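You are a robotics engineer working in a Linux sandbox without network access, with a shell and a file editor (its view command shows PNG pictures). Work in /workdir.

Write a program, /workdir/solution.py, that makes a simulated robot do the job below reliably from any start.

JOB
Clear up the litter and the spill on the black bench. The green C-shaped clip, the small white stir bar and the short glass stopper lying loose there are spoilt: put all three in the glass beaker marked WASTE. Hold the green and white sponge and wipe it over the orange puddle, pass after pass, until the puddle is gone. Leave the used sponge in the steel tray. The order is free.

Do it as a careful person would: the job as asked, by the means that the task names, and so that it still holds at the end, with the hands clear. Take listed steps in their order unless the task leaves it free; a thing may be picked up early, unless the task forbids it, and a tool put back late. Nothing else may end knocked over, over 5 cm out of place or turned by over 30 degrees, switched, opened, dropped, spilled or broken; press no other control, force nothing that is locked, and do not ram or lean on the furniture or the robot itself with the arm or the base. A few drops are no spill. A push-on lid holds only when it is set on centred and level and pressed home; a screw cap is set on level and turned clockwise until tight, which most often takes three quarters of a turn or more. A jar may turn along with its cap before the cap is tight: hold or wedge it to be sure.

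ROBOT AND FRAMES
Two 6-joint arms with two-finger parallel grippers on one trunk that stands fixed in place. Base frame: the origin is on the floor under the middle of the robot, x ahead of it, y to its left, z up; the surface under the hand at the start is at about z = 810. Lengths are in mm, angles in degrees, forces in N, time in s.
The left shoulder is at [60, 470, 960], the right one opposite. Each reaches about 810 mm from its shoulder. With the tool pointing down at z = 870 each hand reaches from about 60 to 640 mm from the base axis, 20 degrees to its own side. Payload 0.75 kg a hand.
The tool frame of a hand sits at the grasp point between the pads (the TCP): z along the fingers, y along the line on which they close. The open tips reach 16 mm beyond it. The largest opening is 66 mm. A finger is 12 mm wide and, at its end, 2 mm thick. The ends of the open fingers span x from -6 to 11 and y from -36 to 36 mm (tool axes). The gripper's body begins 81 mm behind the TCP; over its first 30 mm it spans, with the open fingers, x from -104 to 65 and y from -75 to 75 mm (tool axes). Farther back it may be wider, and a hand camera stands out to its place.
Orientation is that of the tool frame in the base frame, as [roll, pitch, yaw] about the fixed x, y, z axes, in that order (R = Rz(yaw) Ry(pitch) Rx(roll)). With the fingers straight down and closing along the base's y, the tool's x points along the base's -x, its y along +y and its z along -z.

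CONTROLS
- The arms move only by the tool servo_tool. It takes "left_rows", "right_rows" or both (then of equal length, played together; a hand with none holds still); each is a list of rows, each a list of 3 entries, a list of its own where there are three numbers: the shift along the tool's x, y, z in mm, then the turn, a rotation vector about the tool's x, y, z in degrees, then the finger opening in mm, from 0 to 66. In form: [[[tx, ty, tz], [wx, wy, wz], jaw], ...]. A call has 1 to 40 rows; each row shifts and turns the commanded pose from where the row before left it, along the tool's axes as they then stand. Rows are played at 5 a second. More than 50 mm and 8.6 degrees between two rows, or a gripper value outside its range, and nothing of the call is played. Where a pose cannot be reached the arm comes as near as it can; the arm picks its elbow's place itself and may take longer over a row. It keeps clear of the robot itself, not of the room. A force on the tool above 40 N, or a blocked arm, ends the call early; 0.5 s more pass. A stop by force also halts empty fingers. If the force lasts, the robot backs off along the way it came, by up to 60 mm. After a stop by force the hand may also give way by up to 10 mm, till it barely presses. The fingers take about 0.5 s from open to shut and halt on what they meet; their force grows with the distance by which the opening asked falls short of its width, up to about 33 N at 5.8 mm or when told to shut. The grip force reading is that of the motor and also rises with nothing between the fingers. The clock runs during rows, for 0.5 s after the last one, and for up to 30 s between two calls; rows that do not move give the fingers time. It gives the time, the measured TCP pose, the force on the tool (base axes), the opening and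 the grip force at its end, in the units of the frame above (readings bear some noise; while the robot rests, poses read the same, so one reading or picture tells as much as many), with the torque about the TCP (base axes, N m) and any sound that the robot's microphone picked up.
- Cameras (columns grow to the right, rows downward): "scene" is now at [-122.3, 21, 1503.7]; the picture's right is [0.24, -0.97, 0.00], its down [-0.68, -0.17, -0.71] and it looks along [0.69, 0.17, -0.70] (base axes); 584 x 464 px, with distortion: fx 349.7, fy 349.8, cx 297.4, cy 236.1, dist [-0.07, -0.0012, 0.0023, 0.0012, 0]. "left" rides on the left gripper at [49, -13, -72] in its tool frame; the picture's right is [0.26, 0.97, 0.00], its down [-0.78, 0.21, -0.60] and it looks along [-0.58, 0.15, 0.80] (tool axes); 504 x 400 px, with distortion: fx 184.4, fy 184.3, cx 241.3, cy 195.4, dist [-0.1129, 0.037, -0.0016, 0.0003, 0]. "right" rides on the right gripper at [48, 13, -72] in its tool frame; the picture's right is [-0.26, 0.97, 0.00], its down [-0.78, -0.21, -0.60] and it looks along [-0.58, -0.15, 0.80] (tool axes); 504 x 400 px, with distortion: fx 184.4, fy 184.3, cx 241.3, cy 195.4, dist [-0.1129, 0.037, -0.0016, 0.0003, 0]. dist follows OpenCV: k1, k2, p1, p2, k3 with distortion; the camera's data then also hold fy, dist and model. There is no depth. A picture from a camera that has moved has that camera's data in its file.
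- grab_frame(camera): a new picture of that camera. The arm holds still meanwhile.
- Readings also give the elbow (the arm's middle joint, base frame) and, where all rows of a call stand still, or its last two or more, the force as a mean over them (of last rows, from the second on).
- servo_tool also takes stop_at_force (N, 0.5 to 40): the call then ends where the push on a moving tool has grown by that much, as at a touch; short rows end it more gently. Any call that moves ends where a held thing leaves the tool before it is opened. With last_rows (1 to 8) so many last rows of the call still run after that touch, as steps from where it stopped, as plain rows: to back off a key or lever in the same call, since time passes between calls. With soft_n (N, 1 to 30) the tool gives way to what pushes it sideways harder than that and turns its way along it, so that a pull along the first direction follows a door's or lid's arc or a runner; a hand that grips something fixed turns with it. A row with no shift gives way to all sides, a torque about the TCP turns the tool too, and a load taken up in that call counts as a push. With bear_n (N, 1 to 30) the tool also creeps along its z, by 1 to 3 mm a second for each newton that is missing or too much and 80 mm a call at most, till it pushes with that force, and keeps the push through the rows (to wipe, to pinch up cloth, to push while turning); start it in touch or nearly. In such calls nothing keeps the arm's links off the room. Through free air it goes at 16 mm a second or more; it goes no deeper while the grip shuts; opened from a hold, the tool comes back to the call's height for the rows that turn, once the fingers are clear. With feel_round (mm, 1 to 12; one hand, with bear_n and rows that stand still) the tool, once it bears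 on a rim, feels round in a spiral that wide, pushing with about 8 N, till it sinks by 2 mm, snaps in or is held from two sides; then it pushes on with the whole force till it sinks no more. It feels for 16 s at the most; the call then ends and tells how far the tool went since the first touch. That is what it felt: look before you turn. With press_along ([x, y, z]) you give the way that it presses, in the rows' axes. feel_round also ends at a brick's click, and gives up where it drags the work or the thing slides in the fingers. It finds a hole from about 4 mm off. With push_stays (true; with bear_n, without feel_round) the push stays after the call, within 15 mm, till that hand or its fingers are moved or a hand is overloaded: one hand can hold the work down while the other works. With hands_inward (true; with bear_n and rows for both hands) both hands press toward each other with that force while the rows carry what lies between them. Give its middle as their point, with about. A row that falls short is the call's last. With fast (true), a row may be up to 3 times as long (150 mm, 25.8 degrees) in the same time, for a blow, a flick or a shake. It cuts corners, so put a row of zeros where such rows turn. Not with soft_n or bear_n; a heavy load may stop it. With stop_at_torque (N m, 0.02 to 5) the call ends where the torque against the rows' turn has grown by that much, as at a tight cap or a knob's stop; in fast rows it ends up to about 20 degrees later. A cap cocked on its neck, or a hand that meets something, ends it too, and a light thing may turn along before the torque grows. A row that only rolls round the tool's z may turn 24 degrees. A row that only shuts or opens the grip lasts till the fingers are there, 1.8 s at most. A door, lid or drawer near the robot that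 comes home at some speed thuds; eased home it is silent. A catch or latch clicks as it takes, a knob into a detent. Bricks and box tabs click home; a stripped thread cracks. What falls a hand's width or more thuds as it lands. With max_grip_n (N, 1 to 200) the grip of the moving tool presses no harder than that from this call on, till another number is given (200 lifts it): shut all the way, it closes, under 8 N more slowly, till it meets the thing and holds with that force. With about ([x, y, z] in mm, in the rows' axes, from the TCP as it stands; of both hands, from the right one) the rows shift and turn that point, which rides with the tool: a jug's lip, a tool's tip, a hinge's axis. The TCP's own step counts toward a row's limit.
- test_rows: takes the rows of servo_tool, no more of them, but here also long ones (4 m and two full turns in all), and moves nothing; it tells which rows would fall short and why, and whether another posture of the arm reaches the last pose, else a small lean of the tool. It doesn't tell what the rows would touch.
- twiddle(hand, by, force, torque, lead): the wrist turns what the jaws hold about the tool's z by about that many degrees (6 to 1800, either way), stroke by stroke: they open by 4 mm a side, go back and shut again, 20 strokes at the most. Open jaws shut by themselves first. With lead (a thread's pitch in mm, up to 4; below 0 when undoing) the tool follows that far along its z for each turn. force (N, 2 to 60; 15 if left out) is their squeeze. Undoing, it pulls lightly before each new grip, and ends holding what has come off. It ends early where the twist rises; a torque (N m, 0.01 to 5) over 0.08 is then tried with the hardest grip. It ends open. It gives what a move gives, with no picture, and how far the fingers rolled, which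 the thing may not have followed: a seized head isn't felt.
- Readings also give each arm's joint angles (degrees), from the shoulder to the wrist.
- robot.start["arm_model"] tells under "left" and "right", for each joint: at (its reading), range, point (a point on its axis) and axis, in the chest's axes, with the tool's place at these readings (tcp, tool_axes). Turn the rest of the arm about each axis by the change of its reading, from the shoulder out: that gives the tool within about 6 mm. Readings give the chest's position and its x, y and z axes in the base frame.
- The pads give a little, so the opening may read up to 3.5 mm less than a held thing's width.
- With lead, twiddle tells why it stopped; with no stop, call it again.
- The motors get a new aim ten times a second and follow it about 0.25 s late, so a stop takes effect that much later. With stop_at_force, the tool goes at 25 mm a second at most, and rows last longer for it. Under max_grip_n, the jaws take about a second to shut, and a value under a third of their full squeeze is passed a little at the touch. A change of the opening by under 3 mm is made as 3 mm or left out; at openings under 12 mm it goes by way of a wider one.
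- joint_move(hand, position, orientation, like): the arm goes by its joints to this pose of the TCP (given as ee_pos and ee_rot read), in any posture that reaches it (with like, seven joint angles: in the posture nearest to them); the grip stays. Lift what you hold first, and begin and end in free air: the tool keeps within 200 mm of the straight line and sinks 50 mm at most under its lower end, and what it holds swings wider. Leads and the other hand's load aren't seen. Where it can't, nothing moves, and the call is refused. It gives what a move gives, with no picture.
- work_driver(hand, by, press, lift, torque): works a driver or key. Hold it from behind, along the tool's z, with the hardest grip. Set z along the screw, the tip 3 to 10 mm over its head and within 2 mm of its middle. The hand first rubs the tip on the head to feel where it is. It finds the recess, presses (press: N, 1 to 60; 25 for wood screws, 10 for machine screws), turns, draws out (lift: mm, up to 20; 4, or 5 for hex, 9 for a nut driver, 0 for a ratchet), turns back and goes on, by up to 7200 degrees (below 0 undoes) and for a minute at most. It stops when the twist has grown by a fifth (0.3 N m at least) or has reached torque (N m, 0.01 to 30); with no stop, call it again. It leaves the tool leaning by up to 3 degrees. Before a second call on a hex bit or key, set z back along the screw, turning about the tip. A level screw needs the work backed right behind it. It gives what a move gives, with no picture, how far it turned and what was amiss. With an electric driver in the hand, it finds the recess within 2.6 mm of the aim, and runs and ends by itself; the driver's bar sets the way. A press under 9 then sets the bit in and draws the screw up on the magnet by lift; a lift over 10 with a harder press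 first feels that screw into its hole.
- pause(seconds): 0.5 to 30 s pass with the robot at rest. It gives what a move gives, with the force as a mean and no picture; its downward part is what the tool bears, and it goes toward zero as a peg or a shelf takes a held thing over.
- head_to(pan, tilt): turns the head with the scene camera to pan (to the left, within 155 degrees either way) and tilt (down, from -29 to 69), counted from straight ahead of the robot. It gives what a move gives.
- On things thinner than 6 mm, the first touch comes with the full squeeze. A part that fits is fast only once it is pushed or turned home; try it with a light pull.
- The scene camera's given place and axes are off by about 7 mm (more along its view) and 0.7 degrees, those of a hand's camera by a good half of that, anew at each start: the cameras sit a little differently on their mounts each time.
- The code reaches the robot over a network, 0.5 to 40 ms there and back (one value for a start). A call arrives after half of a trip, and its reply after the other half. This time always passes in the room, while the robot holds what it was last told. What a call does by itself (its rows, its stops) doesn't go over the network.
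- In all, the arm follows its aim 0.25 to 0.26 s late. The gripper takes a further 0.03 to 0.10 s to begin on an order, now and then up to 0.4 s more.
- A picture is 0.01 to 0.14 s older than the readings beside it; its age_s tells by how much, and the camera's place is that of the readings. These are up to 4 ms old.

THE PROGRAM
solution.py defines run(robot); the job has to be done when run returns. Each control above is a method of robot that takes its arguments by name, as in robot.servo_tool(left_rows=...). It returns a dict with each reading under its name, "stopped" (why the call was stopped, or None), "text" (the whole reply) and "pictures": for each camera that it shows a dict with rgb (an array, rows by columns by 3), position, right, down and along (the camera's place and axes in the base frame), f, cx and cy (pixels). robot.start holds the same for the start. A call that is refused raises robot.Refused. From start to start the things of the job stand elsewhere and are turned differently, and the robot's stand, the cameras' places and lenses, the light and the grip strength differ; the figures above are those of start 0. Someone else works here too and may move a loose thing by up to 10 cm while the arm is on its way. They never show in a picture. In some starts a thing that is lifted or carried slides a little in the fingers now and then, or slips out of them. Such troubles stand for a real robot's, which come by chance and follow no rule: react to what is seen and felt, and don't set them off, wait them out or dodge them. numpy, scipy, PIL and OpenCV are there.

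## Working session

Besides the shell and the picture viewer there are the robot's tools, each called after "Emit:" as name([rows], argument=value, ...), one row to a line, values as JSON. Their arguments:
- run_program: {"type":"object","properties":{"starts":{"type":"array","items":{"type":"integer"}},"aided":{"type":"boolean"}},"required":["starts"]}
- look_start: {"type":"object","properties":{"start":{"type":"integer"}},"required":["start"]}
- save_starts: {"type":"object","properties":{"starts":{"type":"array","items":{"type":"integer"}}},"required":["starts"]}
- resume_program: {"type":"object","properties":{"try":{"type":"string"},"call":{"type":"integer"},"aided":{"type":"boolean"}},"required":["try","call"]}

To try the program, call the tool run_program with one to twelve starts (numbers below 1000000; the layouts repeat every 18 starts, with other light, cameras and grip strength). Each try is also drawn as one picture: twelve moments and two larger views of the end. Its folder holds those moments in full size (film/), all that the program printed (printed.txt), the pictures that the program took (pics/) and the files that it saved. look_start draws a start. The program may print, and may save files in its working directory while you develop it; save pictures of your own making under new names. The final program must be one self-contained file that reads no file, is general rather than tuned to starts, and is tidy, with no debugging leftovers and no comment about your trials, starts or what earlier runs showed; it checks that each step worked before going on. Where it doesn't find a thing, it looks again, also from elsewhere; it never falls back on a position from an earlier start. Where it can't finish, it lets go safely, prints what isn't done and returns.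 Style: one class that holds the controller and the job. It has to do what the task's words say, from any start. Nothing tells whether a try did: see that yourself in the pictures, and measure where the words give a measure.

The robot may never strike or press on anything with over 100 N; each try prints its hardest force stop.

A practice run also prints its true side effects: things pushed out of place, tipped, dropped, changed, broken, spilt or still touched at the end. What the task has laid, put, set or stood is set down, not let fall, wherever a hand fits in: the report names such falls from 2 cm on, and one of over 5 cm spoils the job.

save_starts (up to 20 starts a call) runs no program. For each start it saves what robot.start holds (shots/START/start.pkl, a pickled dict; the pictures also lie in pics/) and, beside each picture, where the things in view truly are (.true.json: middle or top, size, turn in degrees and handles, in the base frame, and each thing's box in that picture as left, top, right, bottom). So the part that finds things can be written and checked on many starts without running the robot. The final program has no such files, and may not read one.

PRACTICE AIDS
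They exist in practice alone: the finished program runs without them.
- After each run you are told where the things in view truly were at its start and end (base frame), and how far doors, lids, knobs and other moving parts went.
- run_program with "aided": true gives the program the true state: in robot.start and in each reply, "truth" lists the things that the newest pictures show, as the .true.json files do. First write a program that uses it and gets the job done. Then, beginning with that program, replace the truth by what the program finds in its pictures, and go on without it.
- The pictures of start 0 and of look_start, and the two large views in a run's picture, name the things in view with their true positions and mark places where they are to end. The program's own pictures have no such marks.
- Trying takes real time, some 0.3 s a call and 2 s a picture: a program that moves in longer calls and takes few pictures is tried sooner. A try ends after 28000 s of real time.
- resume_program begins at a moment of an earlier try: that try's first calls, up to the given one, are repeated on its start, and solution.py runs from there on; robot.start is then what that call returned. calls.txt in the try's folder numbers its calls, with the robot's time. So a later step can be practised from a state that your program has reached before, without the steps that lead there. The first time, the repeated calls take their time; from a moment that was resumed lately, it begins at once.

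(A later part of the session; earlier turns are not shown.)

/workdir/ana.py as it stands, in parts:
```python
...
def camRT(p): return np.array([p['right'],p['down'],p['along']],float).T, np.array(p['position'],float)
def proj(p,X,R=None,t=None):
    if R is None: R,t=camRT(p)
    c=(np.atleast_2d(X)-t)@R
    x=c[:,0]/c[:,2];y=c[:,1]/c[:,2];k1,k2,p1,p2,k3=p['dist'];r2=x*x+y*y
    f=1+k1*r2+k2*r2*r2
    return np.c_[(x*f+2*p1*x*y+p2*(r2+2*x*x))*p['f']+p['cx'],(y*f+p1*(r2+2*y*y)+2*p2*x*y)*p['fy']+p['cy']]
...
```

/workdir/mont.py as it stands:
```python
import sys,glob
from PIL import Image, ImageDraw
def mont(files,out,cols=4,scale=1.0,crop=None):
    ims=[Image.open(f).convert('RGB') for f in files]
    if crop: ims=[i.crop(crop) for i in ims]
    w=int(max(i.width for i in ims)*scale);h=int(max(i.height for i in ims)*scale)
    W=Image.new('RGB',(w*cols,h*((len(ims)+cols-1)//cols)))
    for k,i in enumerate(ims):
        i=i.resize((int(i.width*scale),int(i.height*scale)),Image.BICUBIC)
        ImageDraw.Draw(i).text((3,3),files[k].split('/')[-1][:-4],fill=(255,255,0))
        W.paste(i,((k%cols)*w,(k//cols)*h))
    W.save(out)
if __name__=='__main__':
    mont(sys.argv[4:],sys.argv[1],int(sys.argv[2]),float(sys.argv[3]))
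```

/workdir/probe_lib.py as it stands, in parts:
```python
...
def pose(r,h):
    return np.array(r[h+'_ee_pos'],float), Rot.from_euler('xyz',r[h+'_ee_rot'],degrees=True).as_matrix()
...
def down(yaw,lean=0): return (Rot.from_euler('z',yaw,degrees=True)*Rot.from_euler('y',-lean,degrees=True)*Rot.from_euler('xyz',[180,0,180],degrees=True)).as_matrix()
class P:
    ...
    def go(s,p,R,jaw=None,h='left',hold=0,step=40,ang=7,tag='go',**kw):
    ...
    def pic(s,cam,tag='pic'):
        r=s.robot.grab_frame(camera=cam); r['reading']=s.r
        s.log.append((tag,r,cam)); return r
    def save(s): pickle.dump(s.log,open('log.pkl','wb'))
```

View /workdir/my/m.png

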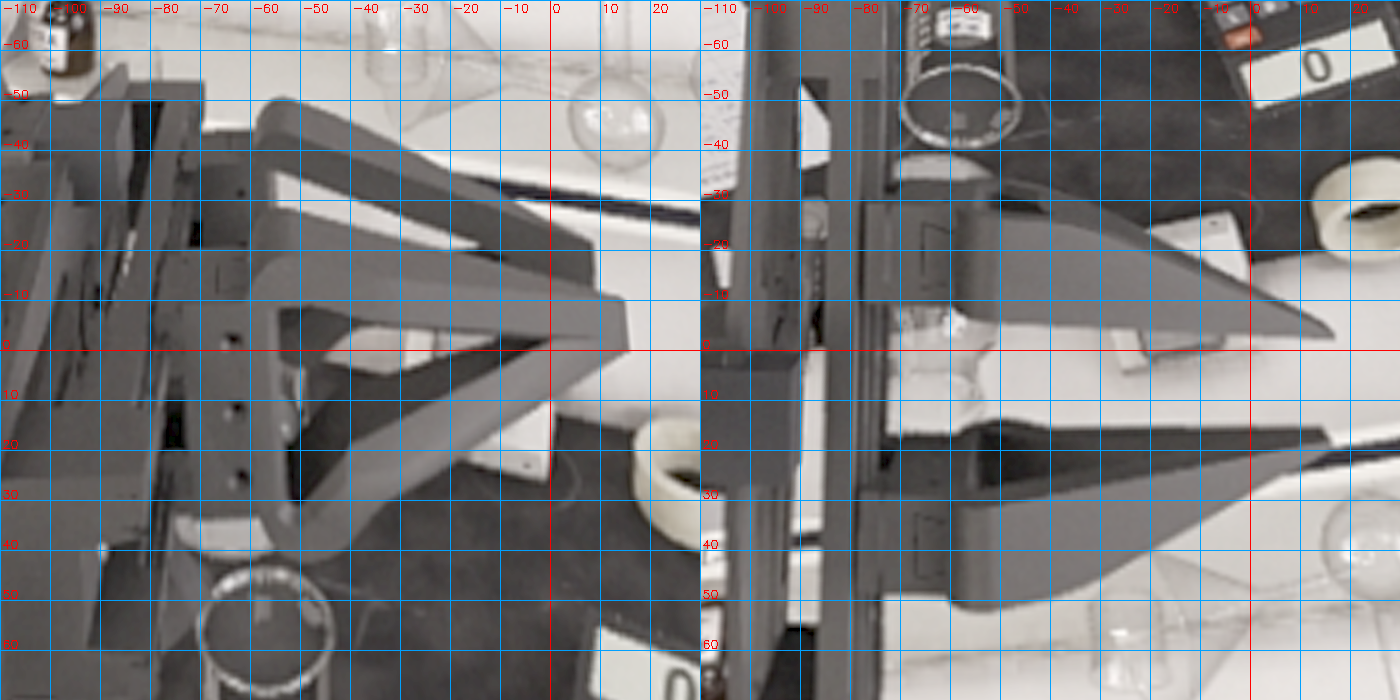

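```bash
cd /workdir; cat > p4.py <<'E'
def run(robot):
    a=P(robot)
    T={t['name']:t for t in robot.start['truth']}
    if a.cmd['right'][0][1]>-300: a.go([300,-400,1150],down(0),h='right')
    robot.head_to(pan=12,tilt=50)
    a.go([300,450,1080],down(0,0)); a.pic('scene')
    for j in (66,40):
        a.go([400,300,1060],down(0,65),jaw=j,hold=3); a.pic('left','cal')
    a.go([380,220,1060],down(-20,0),jaw=66,hold=2); a.pic('left')
    a.go([400,180,1000],down(-70,0),hold=2); a.pic('left')
    a.go([400,220,1020],down(40,0),hold=2); a.pic('left')
    def az(c): return np.degrees(np.arctan2(c[1]-470,c[0]-60))
    for n in ('sponge','glass stopper','stir bar','joint clip'):
        c=np.array(T[n]['centre']); y=az(c)
        for z,o in ((1000,40),(930,30),(885,10)):
            u=np.array([np.cos(np.radians(y)),np.sin(np.radians(y))])*o
            a.go([c[0]+u[0],c[1]+u[1],z],down(y,8 if np.hypot(c[0]-60,c[1]-470)>520 else 0),hold=2); a.pic('left',n)
        if n!='joint clip': a.go([c[0],c[1],1000],down(y))
    a.go([c[0],c[1],850],down(y),jaw=55,hold=2); a.pic('left',n)
    for z in (840,834,830,826,822,818,814):
        a.go([c[0],c[1],z],down(y),hold=2,tag='touch')
    a.pic('left',n)
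    a.go([c[0],c[1],824],down(y),hold=2,tag='touch')
    a.go([c[0],c[1],824],down(y),jaw=0,hold=4,tag='shut',max_grip_n=12); a.pic('left','held')
    a.go([c[0],c[1],1000],down(y),hold=1); a.pic('left','held')
    c=np.array(T['waste beaker']['centre']); y=az(c)
    for z,o in ((1020,40),(1000,0),(960,0),(935,0)):
        u=np.array([np.cos(np.radians(y)),np.sin(np.radians(y))])*o
        a.go([c[0]+u[0],c[1]+u[1],z],down(y,8),hold=2); a.pic('left','beaker')
    a.go([c[0],c[1],935],down(y,8),jaw=40,hold=3); a.pic('left','beaker')
    a.go([c[0],c[1],1010],down(y,8),hold=1);a.go([c[0]+30,c[1],1010],down(y,12),jaw=66,hold=1); a.pic('left','beaker')
    a.go([300,450,1080],down(0,0)); a.pic('scene')
    a.save()
E
cat probe_lib.py p4.py > solution.py
```

```text
(no output)
```

Emit:
run_program(starts=[1,3,7,8], aided=true)

```text
start 1: the program ran to its end; ended at 68 s after 70 calls; force stops 0; side effects: sponge was laid on the spill, not wiped over it; picture: runs/005_start1/film.png
truly, at the start (base frame, mm): joint clip middle [323.0, 141.0, 816.0], turned -177.0 degrees; waste beaker middle [440.0, 337.0, 863.0], turned 144.0 degrees; stir bar middle [277.0, 87.0, 814.0], turned 111.0 degrees; glass stopper middle [428.0, 9.0, 828.0], turned -29.0 degrees; sponge middle [265.0, 291.0, 826.0]; steel tray top [305.0, -150.0, 813.0], turned -90.0 degrees; drying frame middle [520.0, -722.0, 928.0], turned -90.0 degrees; calculator 0 key middle [521.0, 73.0, 826.0], slid to -0.0 (shut 0.0, open 2.0); record sheet middle [525.0, 525.0, 810.0], its own corners [[382.0, 638.0, 810.0], [371.0, 428.0, 810.0], [668.0, 412.0, 810.0], [679.0, 622.0, 810.0]], 100% lying open; calculator 1 key middle [545.0, 70.0, 828.0], slid to -0.0 (shut 0.0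, open 2.0); calculator point key middle [517.0, 44.0, 826.0], slid to -0.0 (shut 0.0, open 2.0); calculator 2 key middle [540.0, 41.0, 828.0], slid to -0.0 (shut 0.0, open 2.0); calculator 7 key middle [591.0, 64.0, 832.0], slid to -0.0 (shut 0.0, open 2.0); wide-mouth bottle middle [740.0, 360.0, 917.0], turned -130.0 degrees; calculator equals key middle [513.0, 15.0, 826.0], slid to -0.0 (shut 0.0, open 2.0); crystallising dish middle [765.0, 468.0, 1156.0], turned -153.0 degrees
truly, at the end (base frame, mm): joint clip middle [323.0, 141.0, 816.0], turned -177.0 degrees; waste beaker middle [440.0, 337.0, 863.0], turned 144.0 degrees; stir bar middle [277.0, 87.0, 814.0], turned 111.0 degrees; glass stopper middle [428.0, 9.0, 828.0], turned -29.0 degrees; sponge middle [265.0, 291.0, 826.0]; steel tray top [305.0, -150.0, 813.0], turned -90.0 degrees; drying frame middle [520.0, -722.0, 928.0], turned -90.0 degrees; record sheet middle [525.0, 525.0, 810.0], its own corners [[382.0, 638.0, 810.0], [371.0, 428.0, 810.0], [668.0, 412.0, 810.0], [679.0, 622.0, 810.0]], 100% lying open
truly, parts that move: calculator 0 key slides from 0 (shut) to 2 (open) mm: -0 at the start, -0 to -0 on the way, -0 at the end; calculator 1 key slides from 0 (shut) to 2 (open) mm: -0 at the start, -0 to -0 on the way, -0 at the end; calculator point key slides from 0 (shut) to 2 (open) mm: -0 at the start, -0 to -0 on the way, -0 at the end; calculator 2 key slides from 0 (shut) to 2 (open) mm: -0 at the start, -0 to -0 on the way, -0 at the end; calculator 7 key slides from 0 (shut) to 2 (open) mm: -0 at the start, -0 to -0 on the way, -0 at the end; calculator equals key slides from 0 (shut) to 2 (open) mm: -0 at the start, -0 to -0 on the way, -0 at the end; calculator 4 key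 slides from 0 (shut) to 2 (open) mm: -0 at the start, -0 to -0 on the way, -0 at the end; calculator 5 key slides from 0 (shut) to 2 (open) mm: -0 at the start, -0 to -0 on the way, -0 at the end

start 3: the program ran to its end; ended at 70 s after 71 calls; force stops 0; side effects: sponge was laid on the spill, not wiped over it; picture: runs/005_start3/film.png
truly, at the start (base frame, mm): joint clip middle [406.0, 120.0, 816.0], turned -49.0 degrees; waste beaker middle [412.0, 356.0, 863.0], turned 179.0 degrees; stir bar middle [382.0, 48.0, 814.0], turned 78.0 degrees; glass stopper middle [266.0, 63.0, 828.0], turned 14.0 degrees; sponge middle [282.0, 221.0, 826.0]; steel tray top [305.0, -100.0, 813.0], turned -90.0 degrees; steel tray middle [305.0, -100.0, 831.0], turned -90.0 degrees; calculator plus key middle [509.0, 36.0, 826.0], slid to -0.0 (shut 0.0, open 2.0); calculator equals key middle [513.0, 65.0, 826.0], slid to -0.0 (shut 0.0, open 2.0); calculator minus key middle [532.0, 33.0, 828.0], slid to -0.0 (shut 0.0, open 2.0); glass rod middle [508.0, -105.0, 813.0], turned -153.0 degrees; glass rod middle [496.0, -135.0, 813.0], turned -150.0 degrees; glass rod middle [520.0, -75.0, 813.0], turned -156.0 degrees; calculator point key middle [517.0, 94.0, 826.0], slid to -0.0 (shut 0.0, open 2.0); calculator 3 key middle [536.0, 62.0, 828.0], slid to -0.0 (shut 0.0, open 2.0); calculator times key middle [555.0, 30.0, 830.0], slid to -0.0 (shut 0.0, open 2.0)
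truly, at the end (base frame, mm): joint clip middle [324.0, 130.0, 816.0], turned -46.0 degrees; waste beaker middle [412.0, 356.0, 863.0], turned 179.0 degrees; stir bar middle [382.0, 48.0, 814.0], turned 78.0 degrees; glass stopper middle [266.0, 63.0, 828.0], turned 14.0 degrees; sponge middle [282.0, 221.0, 826.0]; steel tray top [305.0, -100.0, 813.0], turned -90.0 degrees; record sheet middle [525.0, 575.0, 810.0], its own corners [[382.0, 688.0, 810.0], [371.0, 478.0, 810.0], [668.0, 462.0, 810.0], [679.0, 672.0, 810.0]], 100% lying open; drying frame middle [520.0, -673.0, 928.0], turned -90.0 degrees; steel tray middle [305.0, -100.0, 831.0], turned -90.0 degrees
truly, parts that move: calculator plus key slides from 0 (shut) to 2 (open) mm: -0 at the start, -0 to -0 on the way, -0 at the end; calculator equals key slides from 0 (shut) to 2 (open) mm: -0 at the start, -0 to -0 on the way, -0 at the end; calculator minus key slides from 0 (shut) to 2 (open) mm: -0 at the start, -0 to -0 on the way, -0 at the end; calculator point key slides from 0 (shut) to 2 (open) mm: -0 at the start, -0 to -0 on the way, -0 at the end; calculator 3 key slides from 0 (shut) to 2 (open) mm: -0 at the start, -0 to -0 on the way, -0 at the end; calculator times key slides from 0 (shut) to 2 (open) mm: -0 at the start, -0 to -0 on the way, -0 at the end; calculator 0 key slides from 0 (shut) to 2 (open) mm: -0 at the start, -0 to -0 on the way, -0 at the end; calculator 1 key slides from 0 (shut) to 2 (open) mm: -0 at the start, -0 to -0 on the way, -0 at the end

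start 7: the program ran to its end; ended at 67 s after 70 calls; force stops 0; side effects: sponge was laid on the spill, not wiped over it; picture: runs/005_start7/film.png
truly, at the start (base frame, mm): joint clip middle [253.0, 229.0, 816.0], turned 1.0 degrees; waste beaker middle [497.0, 290.0, 863.0], turned 85.0 degrees; stir bar middle [307.0, 174.0, 814.0], turned 3.0 degrees; glass stopper middle [308.0, 2.0, 828.0], turned 132.0 degrees; sponge middle [301.0, 345.0, 826.0]; steel tray top [305.0, -150.0, 813.0], turned -90.0 degrees; drying frame middle [520.0, -722.0, 928.0], turned -90.0 degrees; calculator 0 key middle [521.0, 73.0, 826.0], slid to -0.0 (shut 0.0, open 2.0)
truly, at the end (base frame, mm): joint clip middle [509.0, 282.0, 820.0], turned 129.0 degrees; waste beaker middle [497.0, 290.0, 863.0], turned 85.0 degrees; stir bar middle [307.0, 174.0, 814.0], turned 3.0 degrees; glass stopper middle [308.0, 2.0, 828.0], turned 132.0 degrees; sponge middle [301.0, 345.0, 826.0]; steel tray top [305.0, -150.0, 813.0], turned -90.0 degrees; record sheet middle [525.0, 525.0, 810.0], its own corners [[382.0, 638.0, 810.0], [371.0, 428.0, 810.0], [668.0, 412.0, 810.0], [679.0, 622.0, 810.0]], 100% lying open; drying frame middle [520.0, -722.0, 928.0], turned -90.0 degrees
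truly, parts that move: calculator 0 key slides from 0 (shut) to 2 (open) mm: -0 at the start, -0 to -0 on the way, -0 at the end; calculator 1 key slides from 0 (shut) to 2 (open) mm: -0 at the start, -0 to -0 on the way, -0 at the end; calculator point key slides from 0 (shut) to 2 (open) mm: -0 at the start, -0 to -0 on the way, -0 at the end; calculator 4 key slides from 0 (shut) to 2 (open) mm: -0 at the start, -0 to -0 on the way, -0 at the end; calculator 2 key slides from 0 (shut) to 2 (open) mm: -0 at the start, -0 to -0 on the way, -0 at the end; calculator 7 key slides from 0 (shut) to 2 (open) mm: -0 at the start, -0 to -0 on the way, -0 at the end; calculator 5 key slides from 0 (shut) to 2 (open) mm: -0 at the start, -0 to -0 on the way, -0 at the end; calculator equals key slides from 0 (shut) to 2 (open) mm: -0 at the start, -0 to -0 on the way, -0 at the end

start 8: the program ran to its end; ended at 69 s after 70 calls; force stops 0; side effects: sponge was laid on the spill, not wiped over it; picture: runs/005_start8/film.png
truly, at the start (base frame, mm): joint clip middle [294.0, 90.0, 816.0], turned -147.0 degrees; waste beaker middle [573.0, 211.0, 863.0], turned -140.0 degrees; stir bar middle [324.0, 144.0, 814.0], turned -69.0 degrees; glass stopper middle [425.0, 72.0, 828.0], turned -33.0 degrees; sponge middle [361.0, 319.0, 826.0]; steel tray top [305.0, -150.0, 813.0], turned -90.0 degrees; drying frame middle [520.0, -722.0, 928.0], turned -90.0 degrees; calculator 0 key middle [521.0, 73.0, 826.0], slid to -0.0 (shut 0.0, open 2.0); calculator point key middle [517.0, 44.0, 826.0], slid to -0.0 (shut 0.0, open 2.0); calculator 1 key middle [545.0, 70.0, 828.0], slid to -0.0 (shut 0.0, open 2.0)
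truly, at the end (base frame, mm): joint clip middle [324.0, 26.0, 816.0], turned -149.0 degrees; waste beaker middle [573.0, 211.0, 863.0], turned -140.0 degrees; stir bar middle [324.0, 144.0, 814.0], turned -69.0 degrees; glass stopper middle [425.0, 72.0, 828.0], turned -33.0 degrees; sponge middle [361.0, 319.0, 826.0]; steel tray top [305.0, -150.0, 813.0], turned -90.0 degrees; drying frame middle [520.0, -722.0, 928.0], turned -90.0 degrees; record sheet middle [525.0, 525.0, 810.0], its own corners [[382.0, 638.0, 810.0], [371.0, 428.0, 810.0], [668.0, 412.0, 810.0], [679.0, 622.0, 810.0]], 100% lying open
truly, parts that move: calculator 0 key slides from 0 (shut) to 2 (open) mm: -0 at the start, -0 to -0 on the way, -0 at the end; calculator point key slides from 0 (shut) to 2 (open) mm: -0 at the start, -0 to -0 on the way, -0 at the end; calculator 1 key slides from 0 (shut) to 2 (open) mm: -0 at the start, -0 to -0 on the way, -0 at the end; calculator 4 key slides from 0 (shut) to 2 (open) mm: -0 at the start, -0 to -0 on the way, -0 at the end; calculator 2 key slides from 0 (shut) to 2 (open) mm: -0 at the start, -0 to -0 on the way, -0 at the end; calculator 7 key slides from 0 (shut) to 2 (open) mm: -0 at the start, -0 to -0 on the way, -0 at the end; calculator 5 key slides from 0 (shut) to 2 (open) mm: -0 at the start, -0 to -0 on the way, -0 at the end; calculator equals key slides from 0 (shut) to 2 (open) mm: -0 at the start, -0 to -0 on the way, -0 at the end
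```

```bash
cd /workdir; for s in 1 7; do grep -A0 'touch\|shut' runs/005_start$s/log.txt | cut -c1-150; done; python3 mont.py my/m.png 6 0.62 $(ls runs/005_start7/pics/*left.png | tail -24)
```

```text
touch t 42.4 cmd [323. 141. 840.] err [-27.7  40.4   7.9] rot [ 0.7 -0.1  1.4] F [0.5, -1.2, 6.3] w 55.0 0.0 None
touch t 43.5 cmd [323. 141. 834.] err [-28.   40.3   7. ] rot [ 0.7 -0.1  1.4] F [1.0, -1.7, 7.0] w 55.0 0.2 None
touch t 44.7 cmd [323. 141. 830.] err [-27.5  40.5   7.3] rot [ 0.7 -0.1  1.4] F [1.0, -1.5, 5.7] w 55.0 0.0 None
touch t 45.8 cmd [323. 141. 826.] err [-27.6  40.3   7.3] rot [ 0.8 -0.   1.4] F [-0.6, -0.3, 4.6] w 55.0 0.1 None
touch t 46.9 cmd [323. 141. 822.] err [-27.2  39.8   7.4] rot [ 0.6 -0.1  1.4] F [2.9, -2.8, 6.3] w 55.0 0.1 None
touch t 48.0 cmd [323. 141. 818.] err [-27.2  39.8  10.7] rot [ 0.6 -0.1  1.2] F [-2.7, 3.2, 18.6] w 54.8 0.1 None
touch t 49.1 cmd [323. 141. 814.] err [-27.   39.6  14.6] rot [ 0.5 -0.3  0.8] F [-2.6, 3.3, 27.9] w 54.8 0.0 None
touch t 50.3 cmd [323. 141. 824.] err [-27.2  39.9   4.8] rot [ 0.5 -0.2  1.2] F [-1.7, -0.3, 5.2] w 55.0 0.0 None
shut t 55.0 cmd [323. 141. 824.] err [-27.3  41.6   3.7] rot [0.7 0.1 1.4] F [-3.1, 1.9, 2.9] w 0.0 18.9 None
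touch t 41.8 cmd [253. 229. 840.] err [ 2.9 -2.5  4. ] rot [-0.3 -0.6  0.2] F [0.8, -1.7, 7.5] w 54.9 0.1 None
touch t 42.9 cmd [253. 229. 834.] err [ 2.8 -2.4  4.4] rot [-0.3 -0.6  0.2] F [0.4, -1.2, 6.8] w 54.9 0.1 None
touch t 44.0 cmd [253. 229. 830.] err [ 3.  -2.9  4. ] rot [-0.2 -0.5  0.2] F [-0.9, 0.1, 6.0] w 54.9 0.0 None
touch t 45.1 cmd [253. 229. 826.] err [ 3.5 -3.2  4.4] rot [-0.3 -0.6  0.2] F [0.9, -1.7, 6.6] w 54.9 0.2 None
touch t 46.3 cmd [253. 229. 822.] err [ 3.7 -3.3  3.7] rot [-0.3 -0.6  0.2] F [2.1, -2.6, 8.3] w 54.9 0.3 None
touch t 47.4 cmd [253. 229. 818.] err [ 4.  -3.2  7.6] rot [-0.3 -0.8  0.3] F [0.0, -0.1, 22.6] w 54.9 0.0 None
touch t 48.5 cmd [253. 229. 814.] err [ 4.1 -3.1 11.5] rot [-0.4 -0.8  0.6] F [-3.0, 1.0, 36.1] w 54.9 0.1 None
touch t 49.6 cmd [253. 229. 824.] err [ 3.6 -3.1  1.7] rot [-0.4 -0.7  0.3] F [3.2, -3.3, 3.1] w 54.9 0.1 None
shut t 53.7 cmd [253. 229. 824.] err [ 4.1 -0.9  1.1] rot [-0.1 -0.6 -0.1] F [6.1, -3.9, 3.6] w 29.7 10.1 None
```

View /workdir/my/m.png

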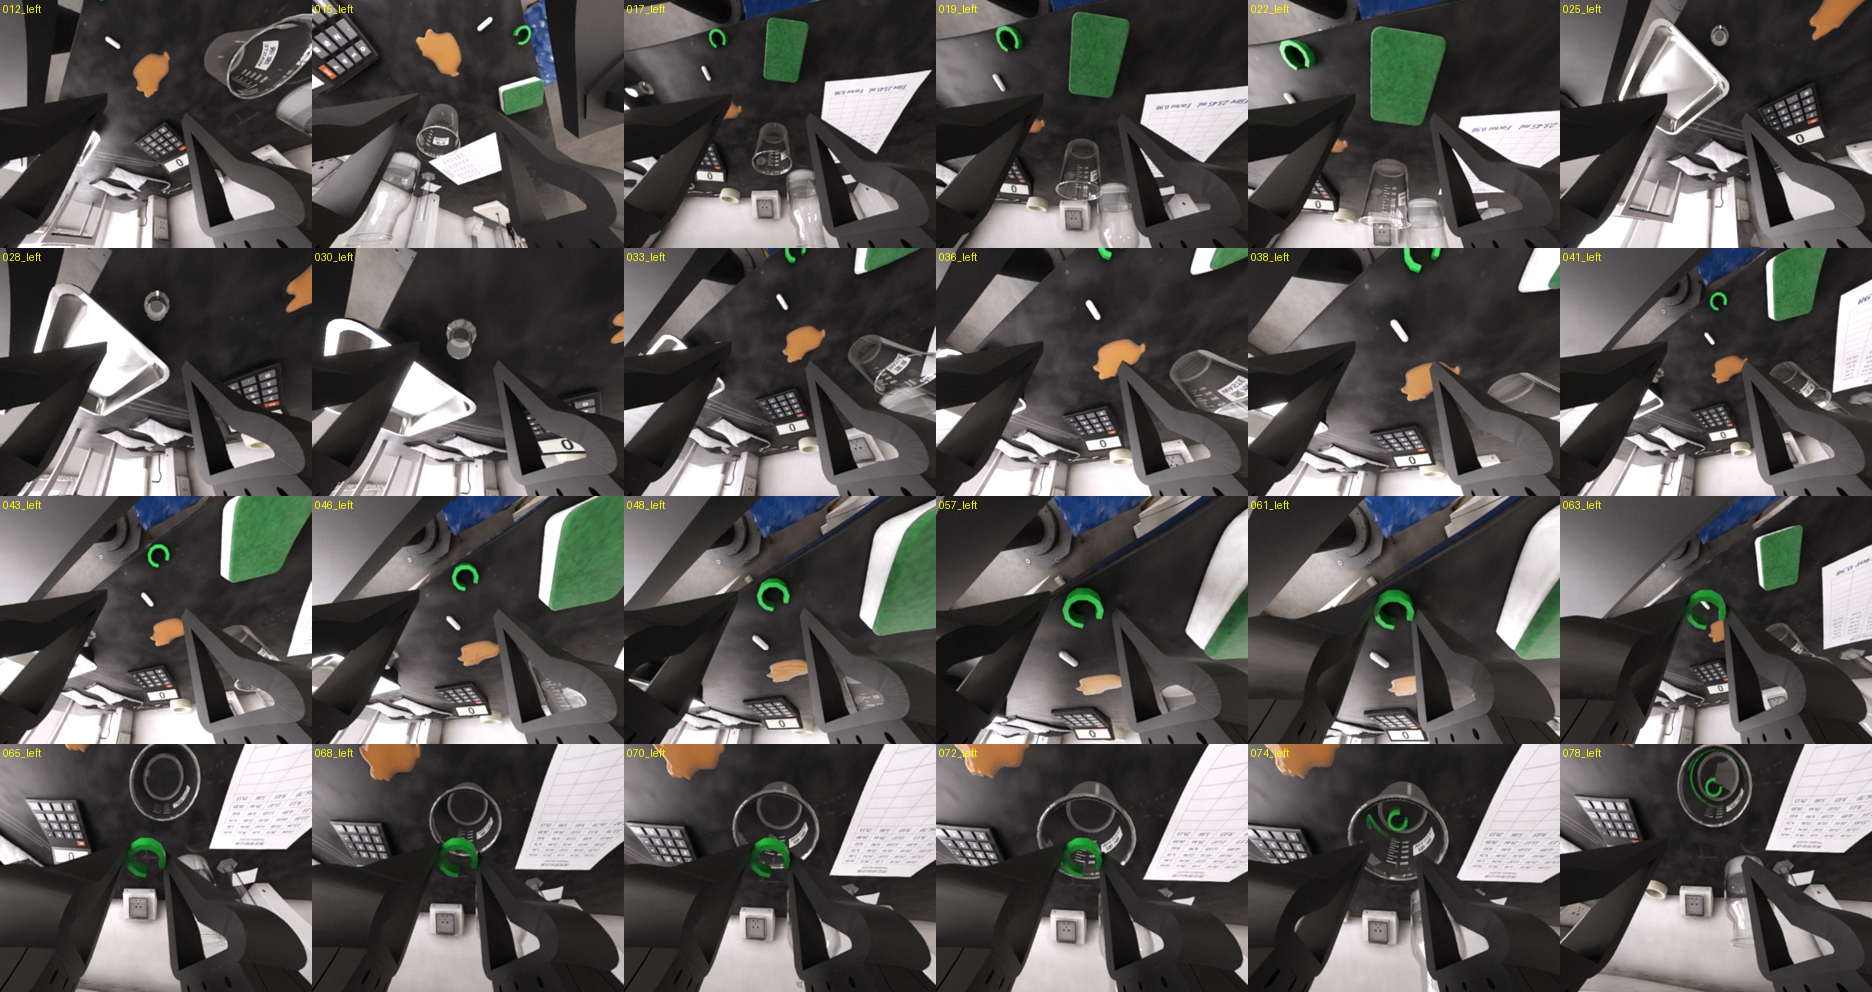

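```bash
cd /workdir; python3 - <<'E'
from ana import *
from probe_lib import pose
ims=[]
for run in ['005_start1','005_start3','005_start8']:
    log=pickle.load(open(f'runs/{run}/log.pkl','rb'))
    pics=[(r['pictures']['left'],r['reading']) for tag,r,c in log if tag=='cal']
    row=[]
    for p,rd in pics:
        t,R=pose(rd,'left'); Rc,tc=camRT(p)
        np.set_printoptions(precision=4)
        if not row: print(R.T@(tc-t), (R.T@Rc).T.ravel())
        im=((p['rgb']/255.)**0.6*255).astype('u1')[90:350,100:400]
        row.append(cv2.resize(im,None,fx=2,fy=2,interpolation=cv2.INTER_CUBIC))
    ims.append(np.vstack(row))
cv2.imwrite('my/m.png',np.hstack(ims)[...,::-1])
E
```

```text
[ 47.6619 -13.0325 -71.6508] [ 0.2561  0.9667 -0.0007 -0.7759  0.2051 -0.5966 -0.5766  0.1533  0.8025]
[ 48.3588 -13.4572 -73.1066] [ 0.2561  0.9666 -0.0002 -0.7753  0.2053 -0.5974 -0.5774  0.1531  0.802 ]
[ 48.1735 -12.3116 -72.4762] [ 0.2557  0.9668 -0.001  -0.7761  0.2047 -0.5966 -0.5765  0.1533  0.8025]
```

View /workdir/my/m.png

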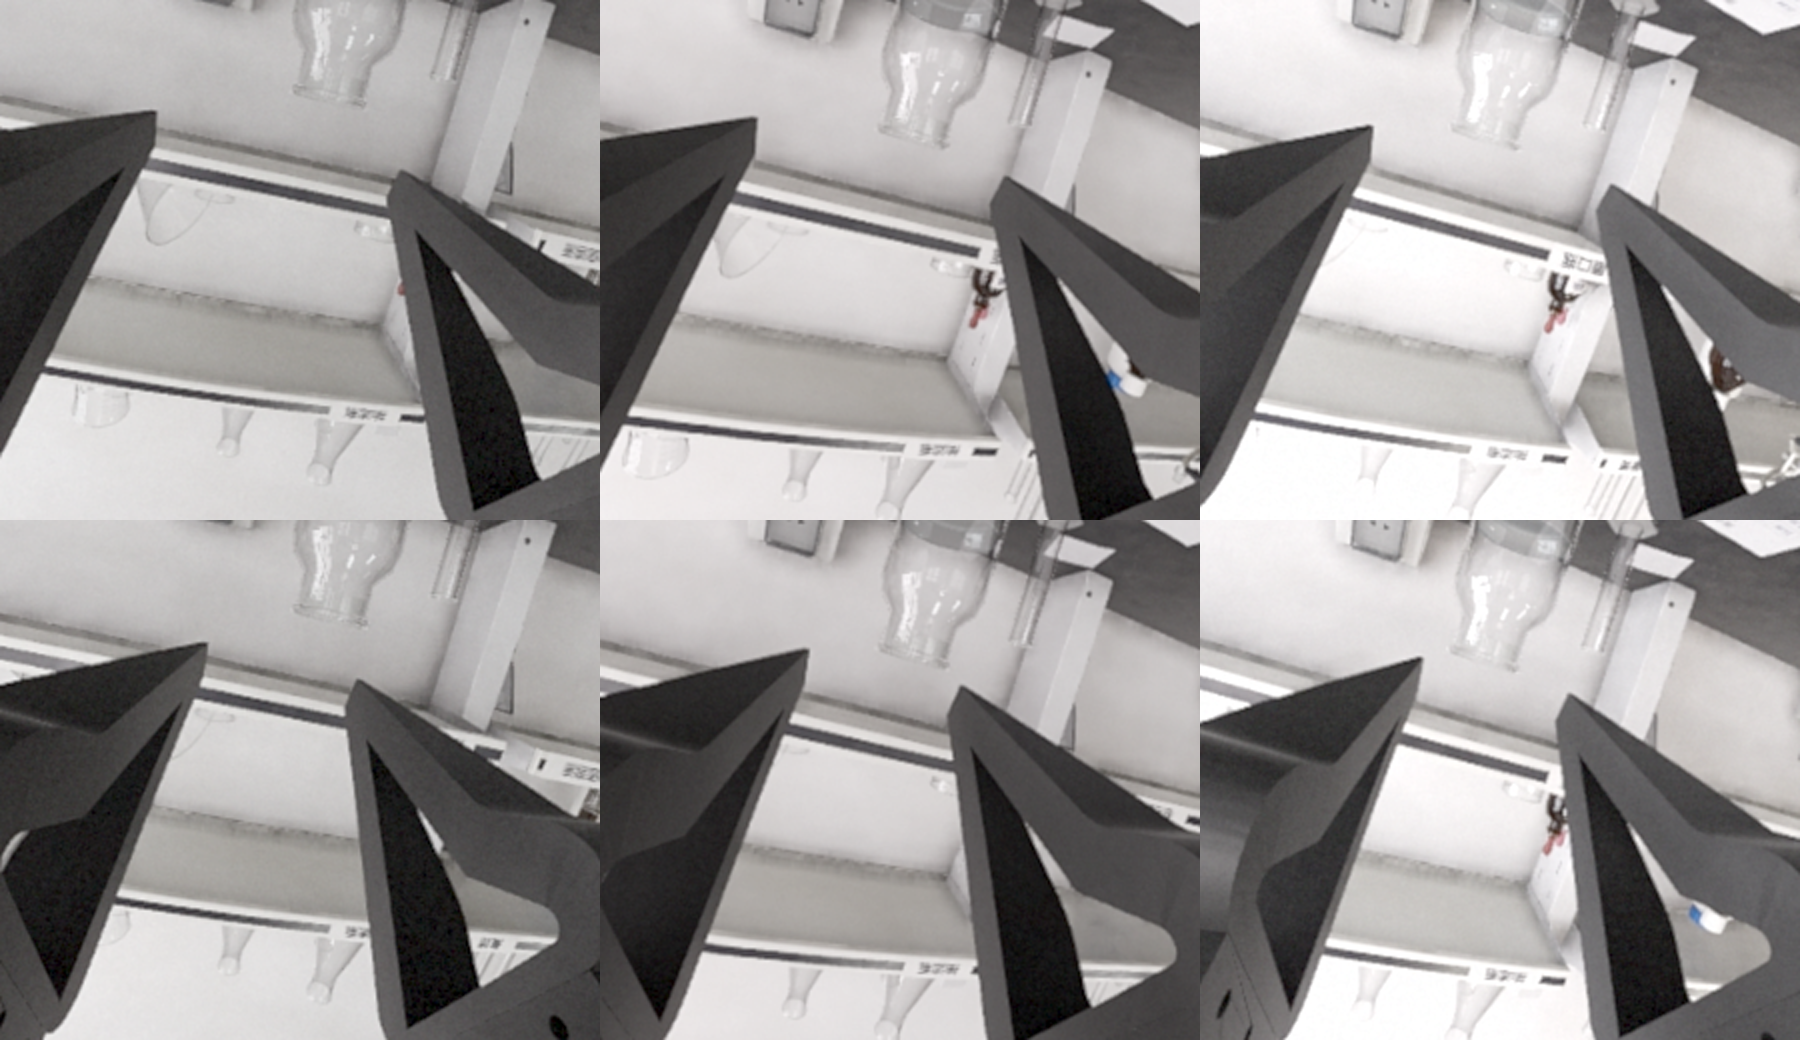

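```bash
cd /workdir; cat > fingerfit.py <<'E'
from ana import *
from probe_lib import pose
from scipy.ndimage import map_coordinates, gaussian_filter
np.set_printoptions(precision=2)
data=[]
for run in ['004_start0','005_start1','005_start3','005_start7','005_start8']:
    log=pickle.load(open(f'runs/{run}/log.pkl','rb'))
    pics=[(r['pictures']['left'],r['reading']) for tag,r,c in log if (tag=='cal' or(run.startswith('004') and tag=='pic' and c=='left'))][:2]
    rel=[]
    for tag,r,c in log:
        if c=='left' if isinstance(c,str) else False:
            t,R=pose(r['reading'],'left'); Rc,tc=camRT(r['pictures']['left']); rel.append(R.T@(tc-t))
    print(run,np.mean(rel,0),np.std(rel,0))
    d=[]
    for p,rd in pics:
        t,R=pose(rd,'left'); Rc,tc=camRT(p)
        d.append((p,rd['left_width'],gaussian_filter(p['rgb'].astype(float).mean(2),0.6)))
    data.append((d,R.T@Rc,np.mean(rel,0)))
def edges(m,w):
    x0,x1,x2,y2,x3,y3,y0,y1=m
    segs=[((x0,y0,-42),(x1,y1,16),14),((x1,y1,16),(x2,y1,16),4),((x2,y2,16),(x3,y3,-12),9)]
    P=[];D=[]
    for s in(-1,1):
        for a,b,n in segs:
            a=np.array(a,float);b=np.array(b,float);a[1]=s*(a[1]+w/2);b[1]=s*(b[1]+w/2)
            for f in np.linspace(0.15 if n==4 else .05,.85 if n==4 else .95,n): P.append(a+f*(b-a));D.append(s*(b-a))
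    return np.array(P),np.array(D)
def cam(x,R0,t0): return Rot.from_rotvec(x[3:],degrees=True).as_matrix()@R0,t0+x[:3]
def meas(p,g,P,D,R,t,rng):
    u=proj(p,P,R,t);v=proj(p,P+D*.01,R,t)-u;n=np.c_[v[:,1],-v[:,0]];n/=np.linalg.norm(n,axis=1)[:,None]
    k=np.arange(-rng,rng+.01,.25);q=u[:,None]+n[:,None]*k[:,None]
    pr=np.log(map_coordinates(g,[q[...,1],q[...,0]],order=1)+60)
    return u,n,k,np.gradient(map_coordinates(g,[q[...,1],q[...,0]],order=1),axis=1)
m=np.array([-24,-5,6,1.5,20,12,0,0.]);X=np.zeros((len(data),6))
for it,rng in enumerate([16,12,8,5,3,3]):
    obs=[]
    for i,(d,R0,t0) in enumerate(data):
        for p,w,g in d:
            P,D=edges(m,w);u,n,k,gr=meas(p,g,P,D,*cam(X[i],R0,t0),rng)
            if it==0 and i==0: sg=np.sign(np.median(gr[np.arange(len(u)),np.abs(gr).argmax(1)]));print(sg)
            gr=gr*sg;j=gr.argmax(1);st=gr.max(1)
            obs.append((i,p,w,u+n*k[j][:,None],n,st>3))
    def res(z):
        m=z[:8];X=z[8:].reshape(-1,6);o=[]
        for i,p,w,q,n,ok in obs:
            P,D=edges(m,w);o.append((((proj(p,P,*cam(X[i],*data[i][1:]))-q)*n).sum(1))[ok]/0.4)
        return np.r_[np.concatenate(o),(X/[3,3,3,.3,.3,.3]).ravel(),m[6:]/0.5]
    s=least_squares(res,np.r_[m,X.ravel()],loss='soft_l1');m=s.x[:8];X=s.x[8:].reshape(-1,6)
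    print(m,np.median(np.abs(s.fun))*.4)
print(X)
ims=[]
for i in(0,1):
  d,R0,t0=data[i]
  for p,w,g in d:
    im=cv2.resize(p['rgb'][90:350,100:400],None,fx=2,fy=2,interpolation=cv2.INTER_CUBIC)
    for u in proj(p,edges(m,w)[0],*cam(X[i],R0,t0)): cv2.circle(im,tuple(np.round((u-[100,90]+.5)*2-.5).astype(int).tolist()),1,(255,0,0),-1)
    ims.append(im)
cv2.imwrite('my/m.png',np.hstack(ims[1:3])[...,::-1])
E
python3 fingerfit.py
```

```text
004_start0 [ 48.39 -13.3  -72.03] [0.14 0.07 0.35]
005_start1 [ 47.71 -12.39 -72.49] [0.15 0.34 0.3 ]
005_start3 [ 48.58 -13.63 -72.64] [0.33 0.32 0.19]
005_start7 [ 48.26 -13.7  -72.69] [0.31 0.23 0.16]
005_start8 [ 48.67 -12.28 -72.56] [0.28 0.2  0.16]
1.0
1.0
[-22.53  -3.21   7.76  18.78  13.38  28.72   5.34   0.47] 0.40297916895525265
[-22.41  -2.73   7.42   1.     4.8   46.89   5.57   0.27] 0.4232907919867554
[-22.4   -3.04   9.99  -9.3   15.97   2.03   5.42   0.29] 0.28419812333977573
[-23.    -3.04   7.57  -0.59  13.94   9.83   5.62   0.24] 0.18177165356504804
[-23.32  -2.77   7.12   1.53  13.1   13.1    5.73   0.13] 0.17112867237223228
[-23.32  -2.83   7.11   1.64  12.68  14.15   5.69   0.11] 0.16145278814742192
[[-4.51  2.05 -4.12  0.01 -0.08 -0.19]
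 [ 0.27  0.38  0.61 -0.46 -0.04 -0.11]
 [-0.31  0.96  2.73 -0.45  0.33 -0.01]
 [ 0.63  2.68  6.32 -0.34  0.01 -0.14]
 [ 2.5  -3.64  1.14  0.04 -0.08 -0.25]]
```

View /workdir/my/m.png

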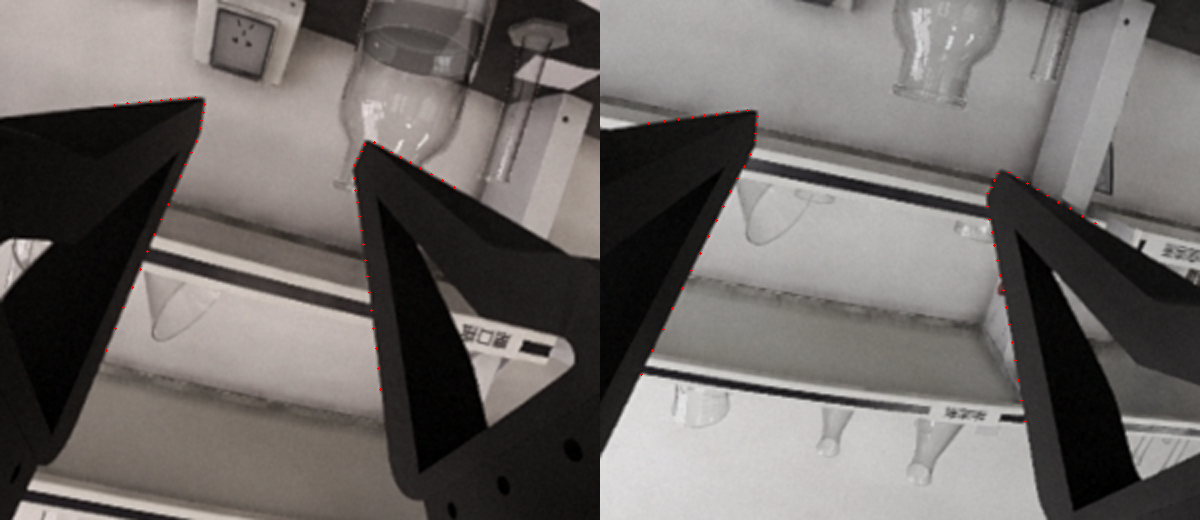

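```bash
cd /workdir; python3 - <<'E'
from ana import *
rows=[]
for run in ['005_start1','005_start3','005_start7','005_start8']:
    log=pickle.load(open(f'runs/{run}/log.pkl','rb'))
    T={t['name']:t for t in log[0][1]['truth']}
    row=[]
    for tag,r,c in log:
        if tag=='glass stopper' or (tag=='pic' and c=='scene' and len(row)==0):
            p=r['pictures'][c]; u=proj(p,T['glass stopper']['centre'])[0]
            h=50 if c=='left' else 25
            im=cv2.getRectSubPix(p['rgb'],(2*h,2*h),(float(u[0]),float(u[1])))
            row.append(cv2.resize(((im/255.)**0.7*255).astype('u1'),(300,300),interpolation=cv2.INTER_CUBIC))
    p=[r for tag,r,c in log if tag=='pic' and c=='scene'][0]['pictures']['scene'];u=proj(p,T['waste beaker']['centre'])[0]
    im=cv2.getRectSubPix(p['rgb'],(76,76),(float(u[0]),float(u[1])))
    row.append(cv2.resize(((im/255.)**0.7*255).astype('u1'),(300,300),interpolation=cv2.INTER_CUBIC))
    p=[r for tag,r,c in log if tag=='beaker'][1]['pictures']['left'];u=proj(p,np.array(T['waste beaker']['centre'])+[0,0,53])[0]
    im=cv2.getRectSubPix(p['rgb'],(180,180),(float(u[0]),float(u[1])))
    row.append(cv2.resize(((im/255.)**0.7*255).astype('u1'),(300,300),interpolation=cv2.INTER_CUBIC))
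    rows.append(np.hstack(row))
cv2.imwrite('my/m.png',np.vstack(rows)[...,::-1])
E
```

```text
(no output)
```

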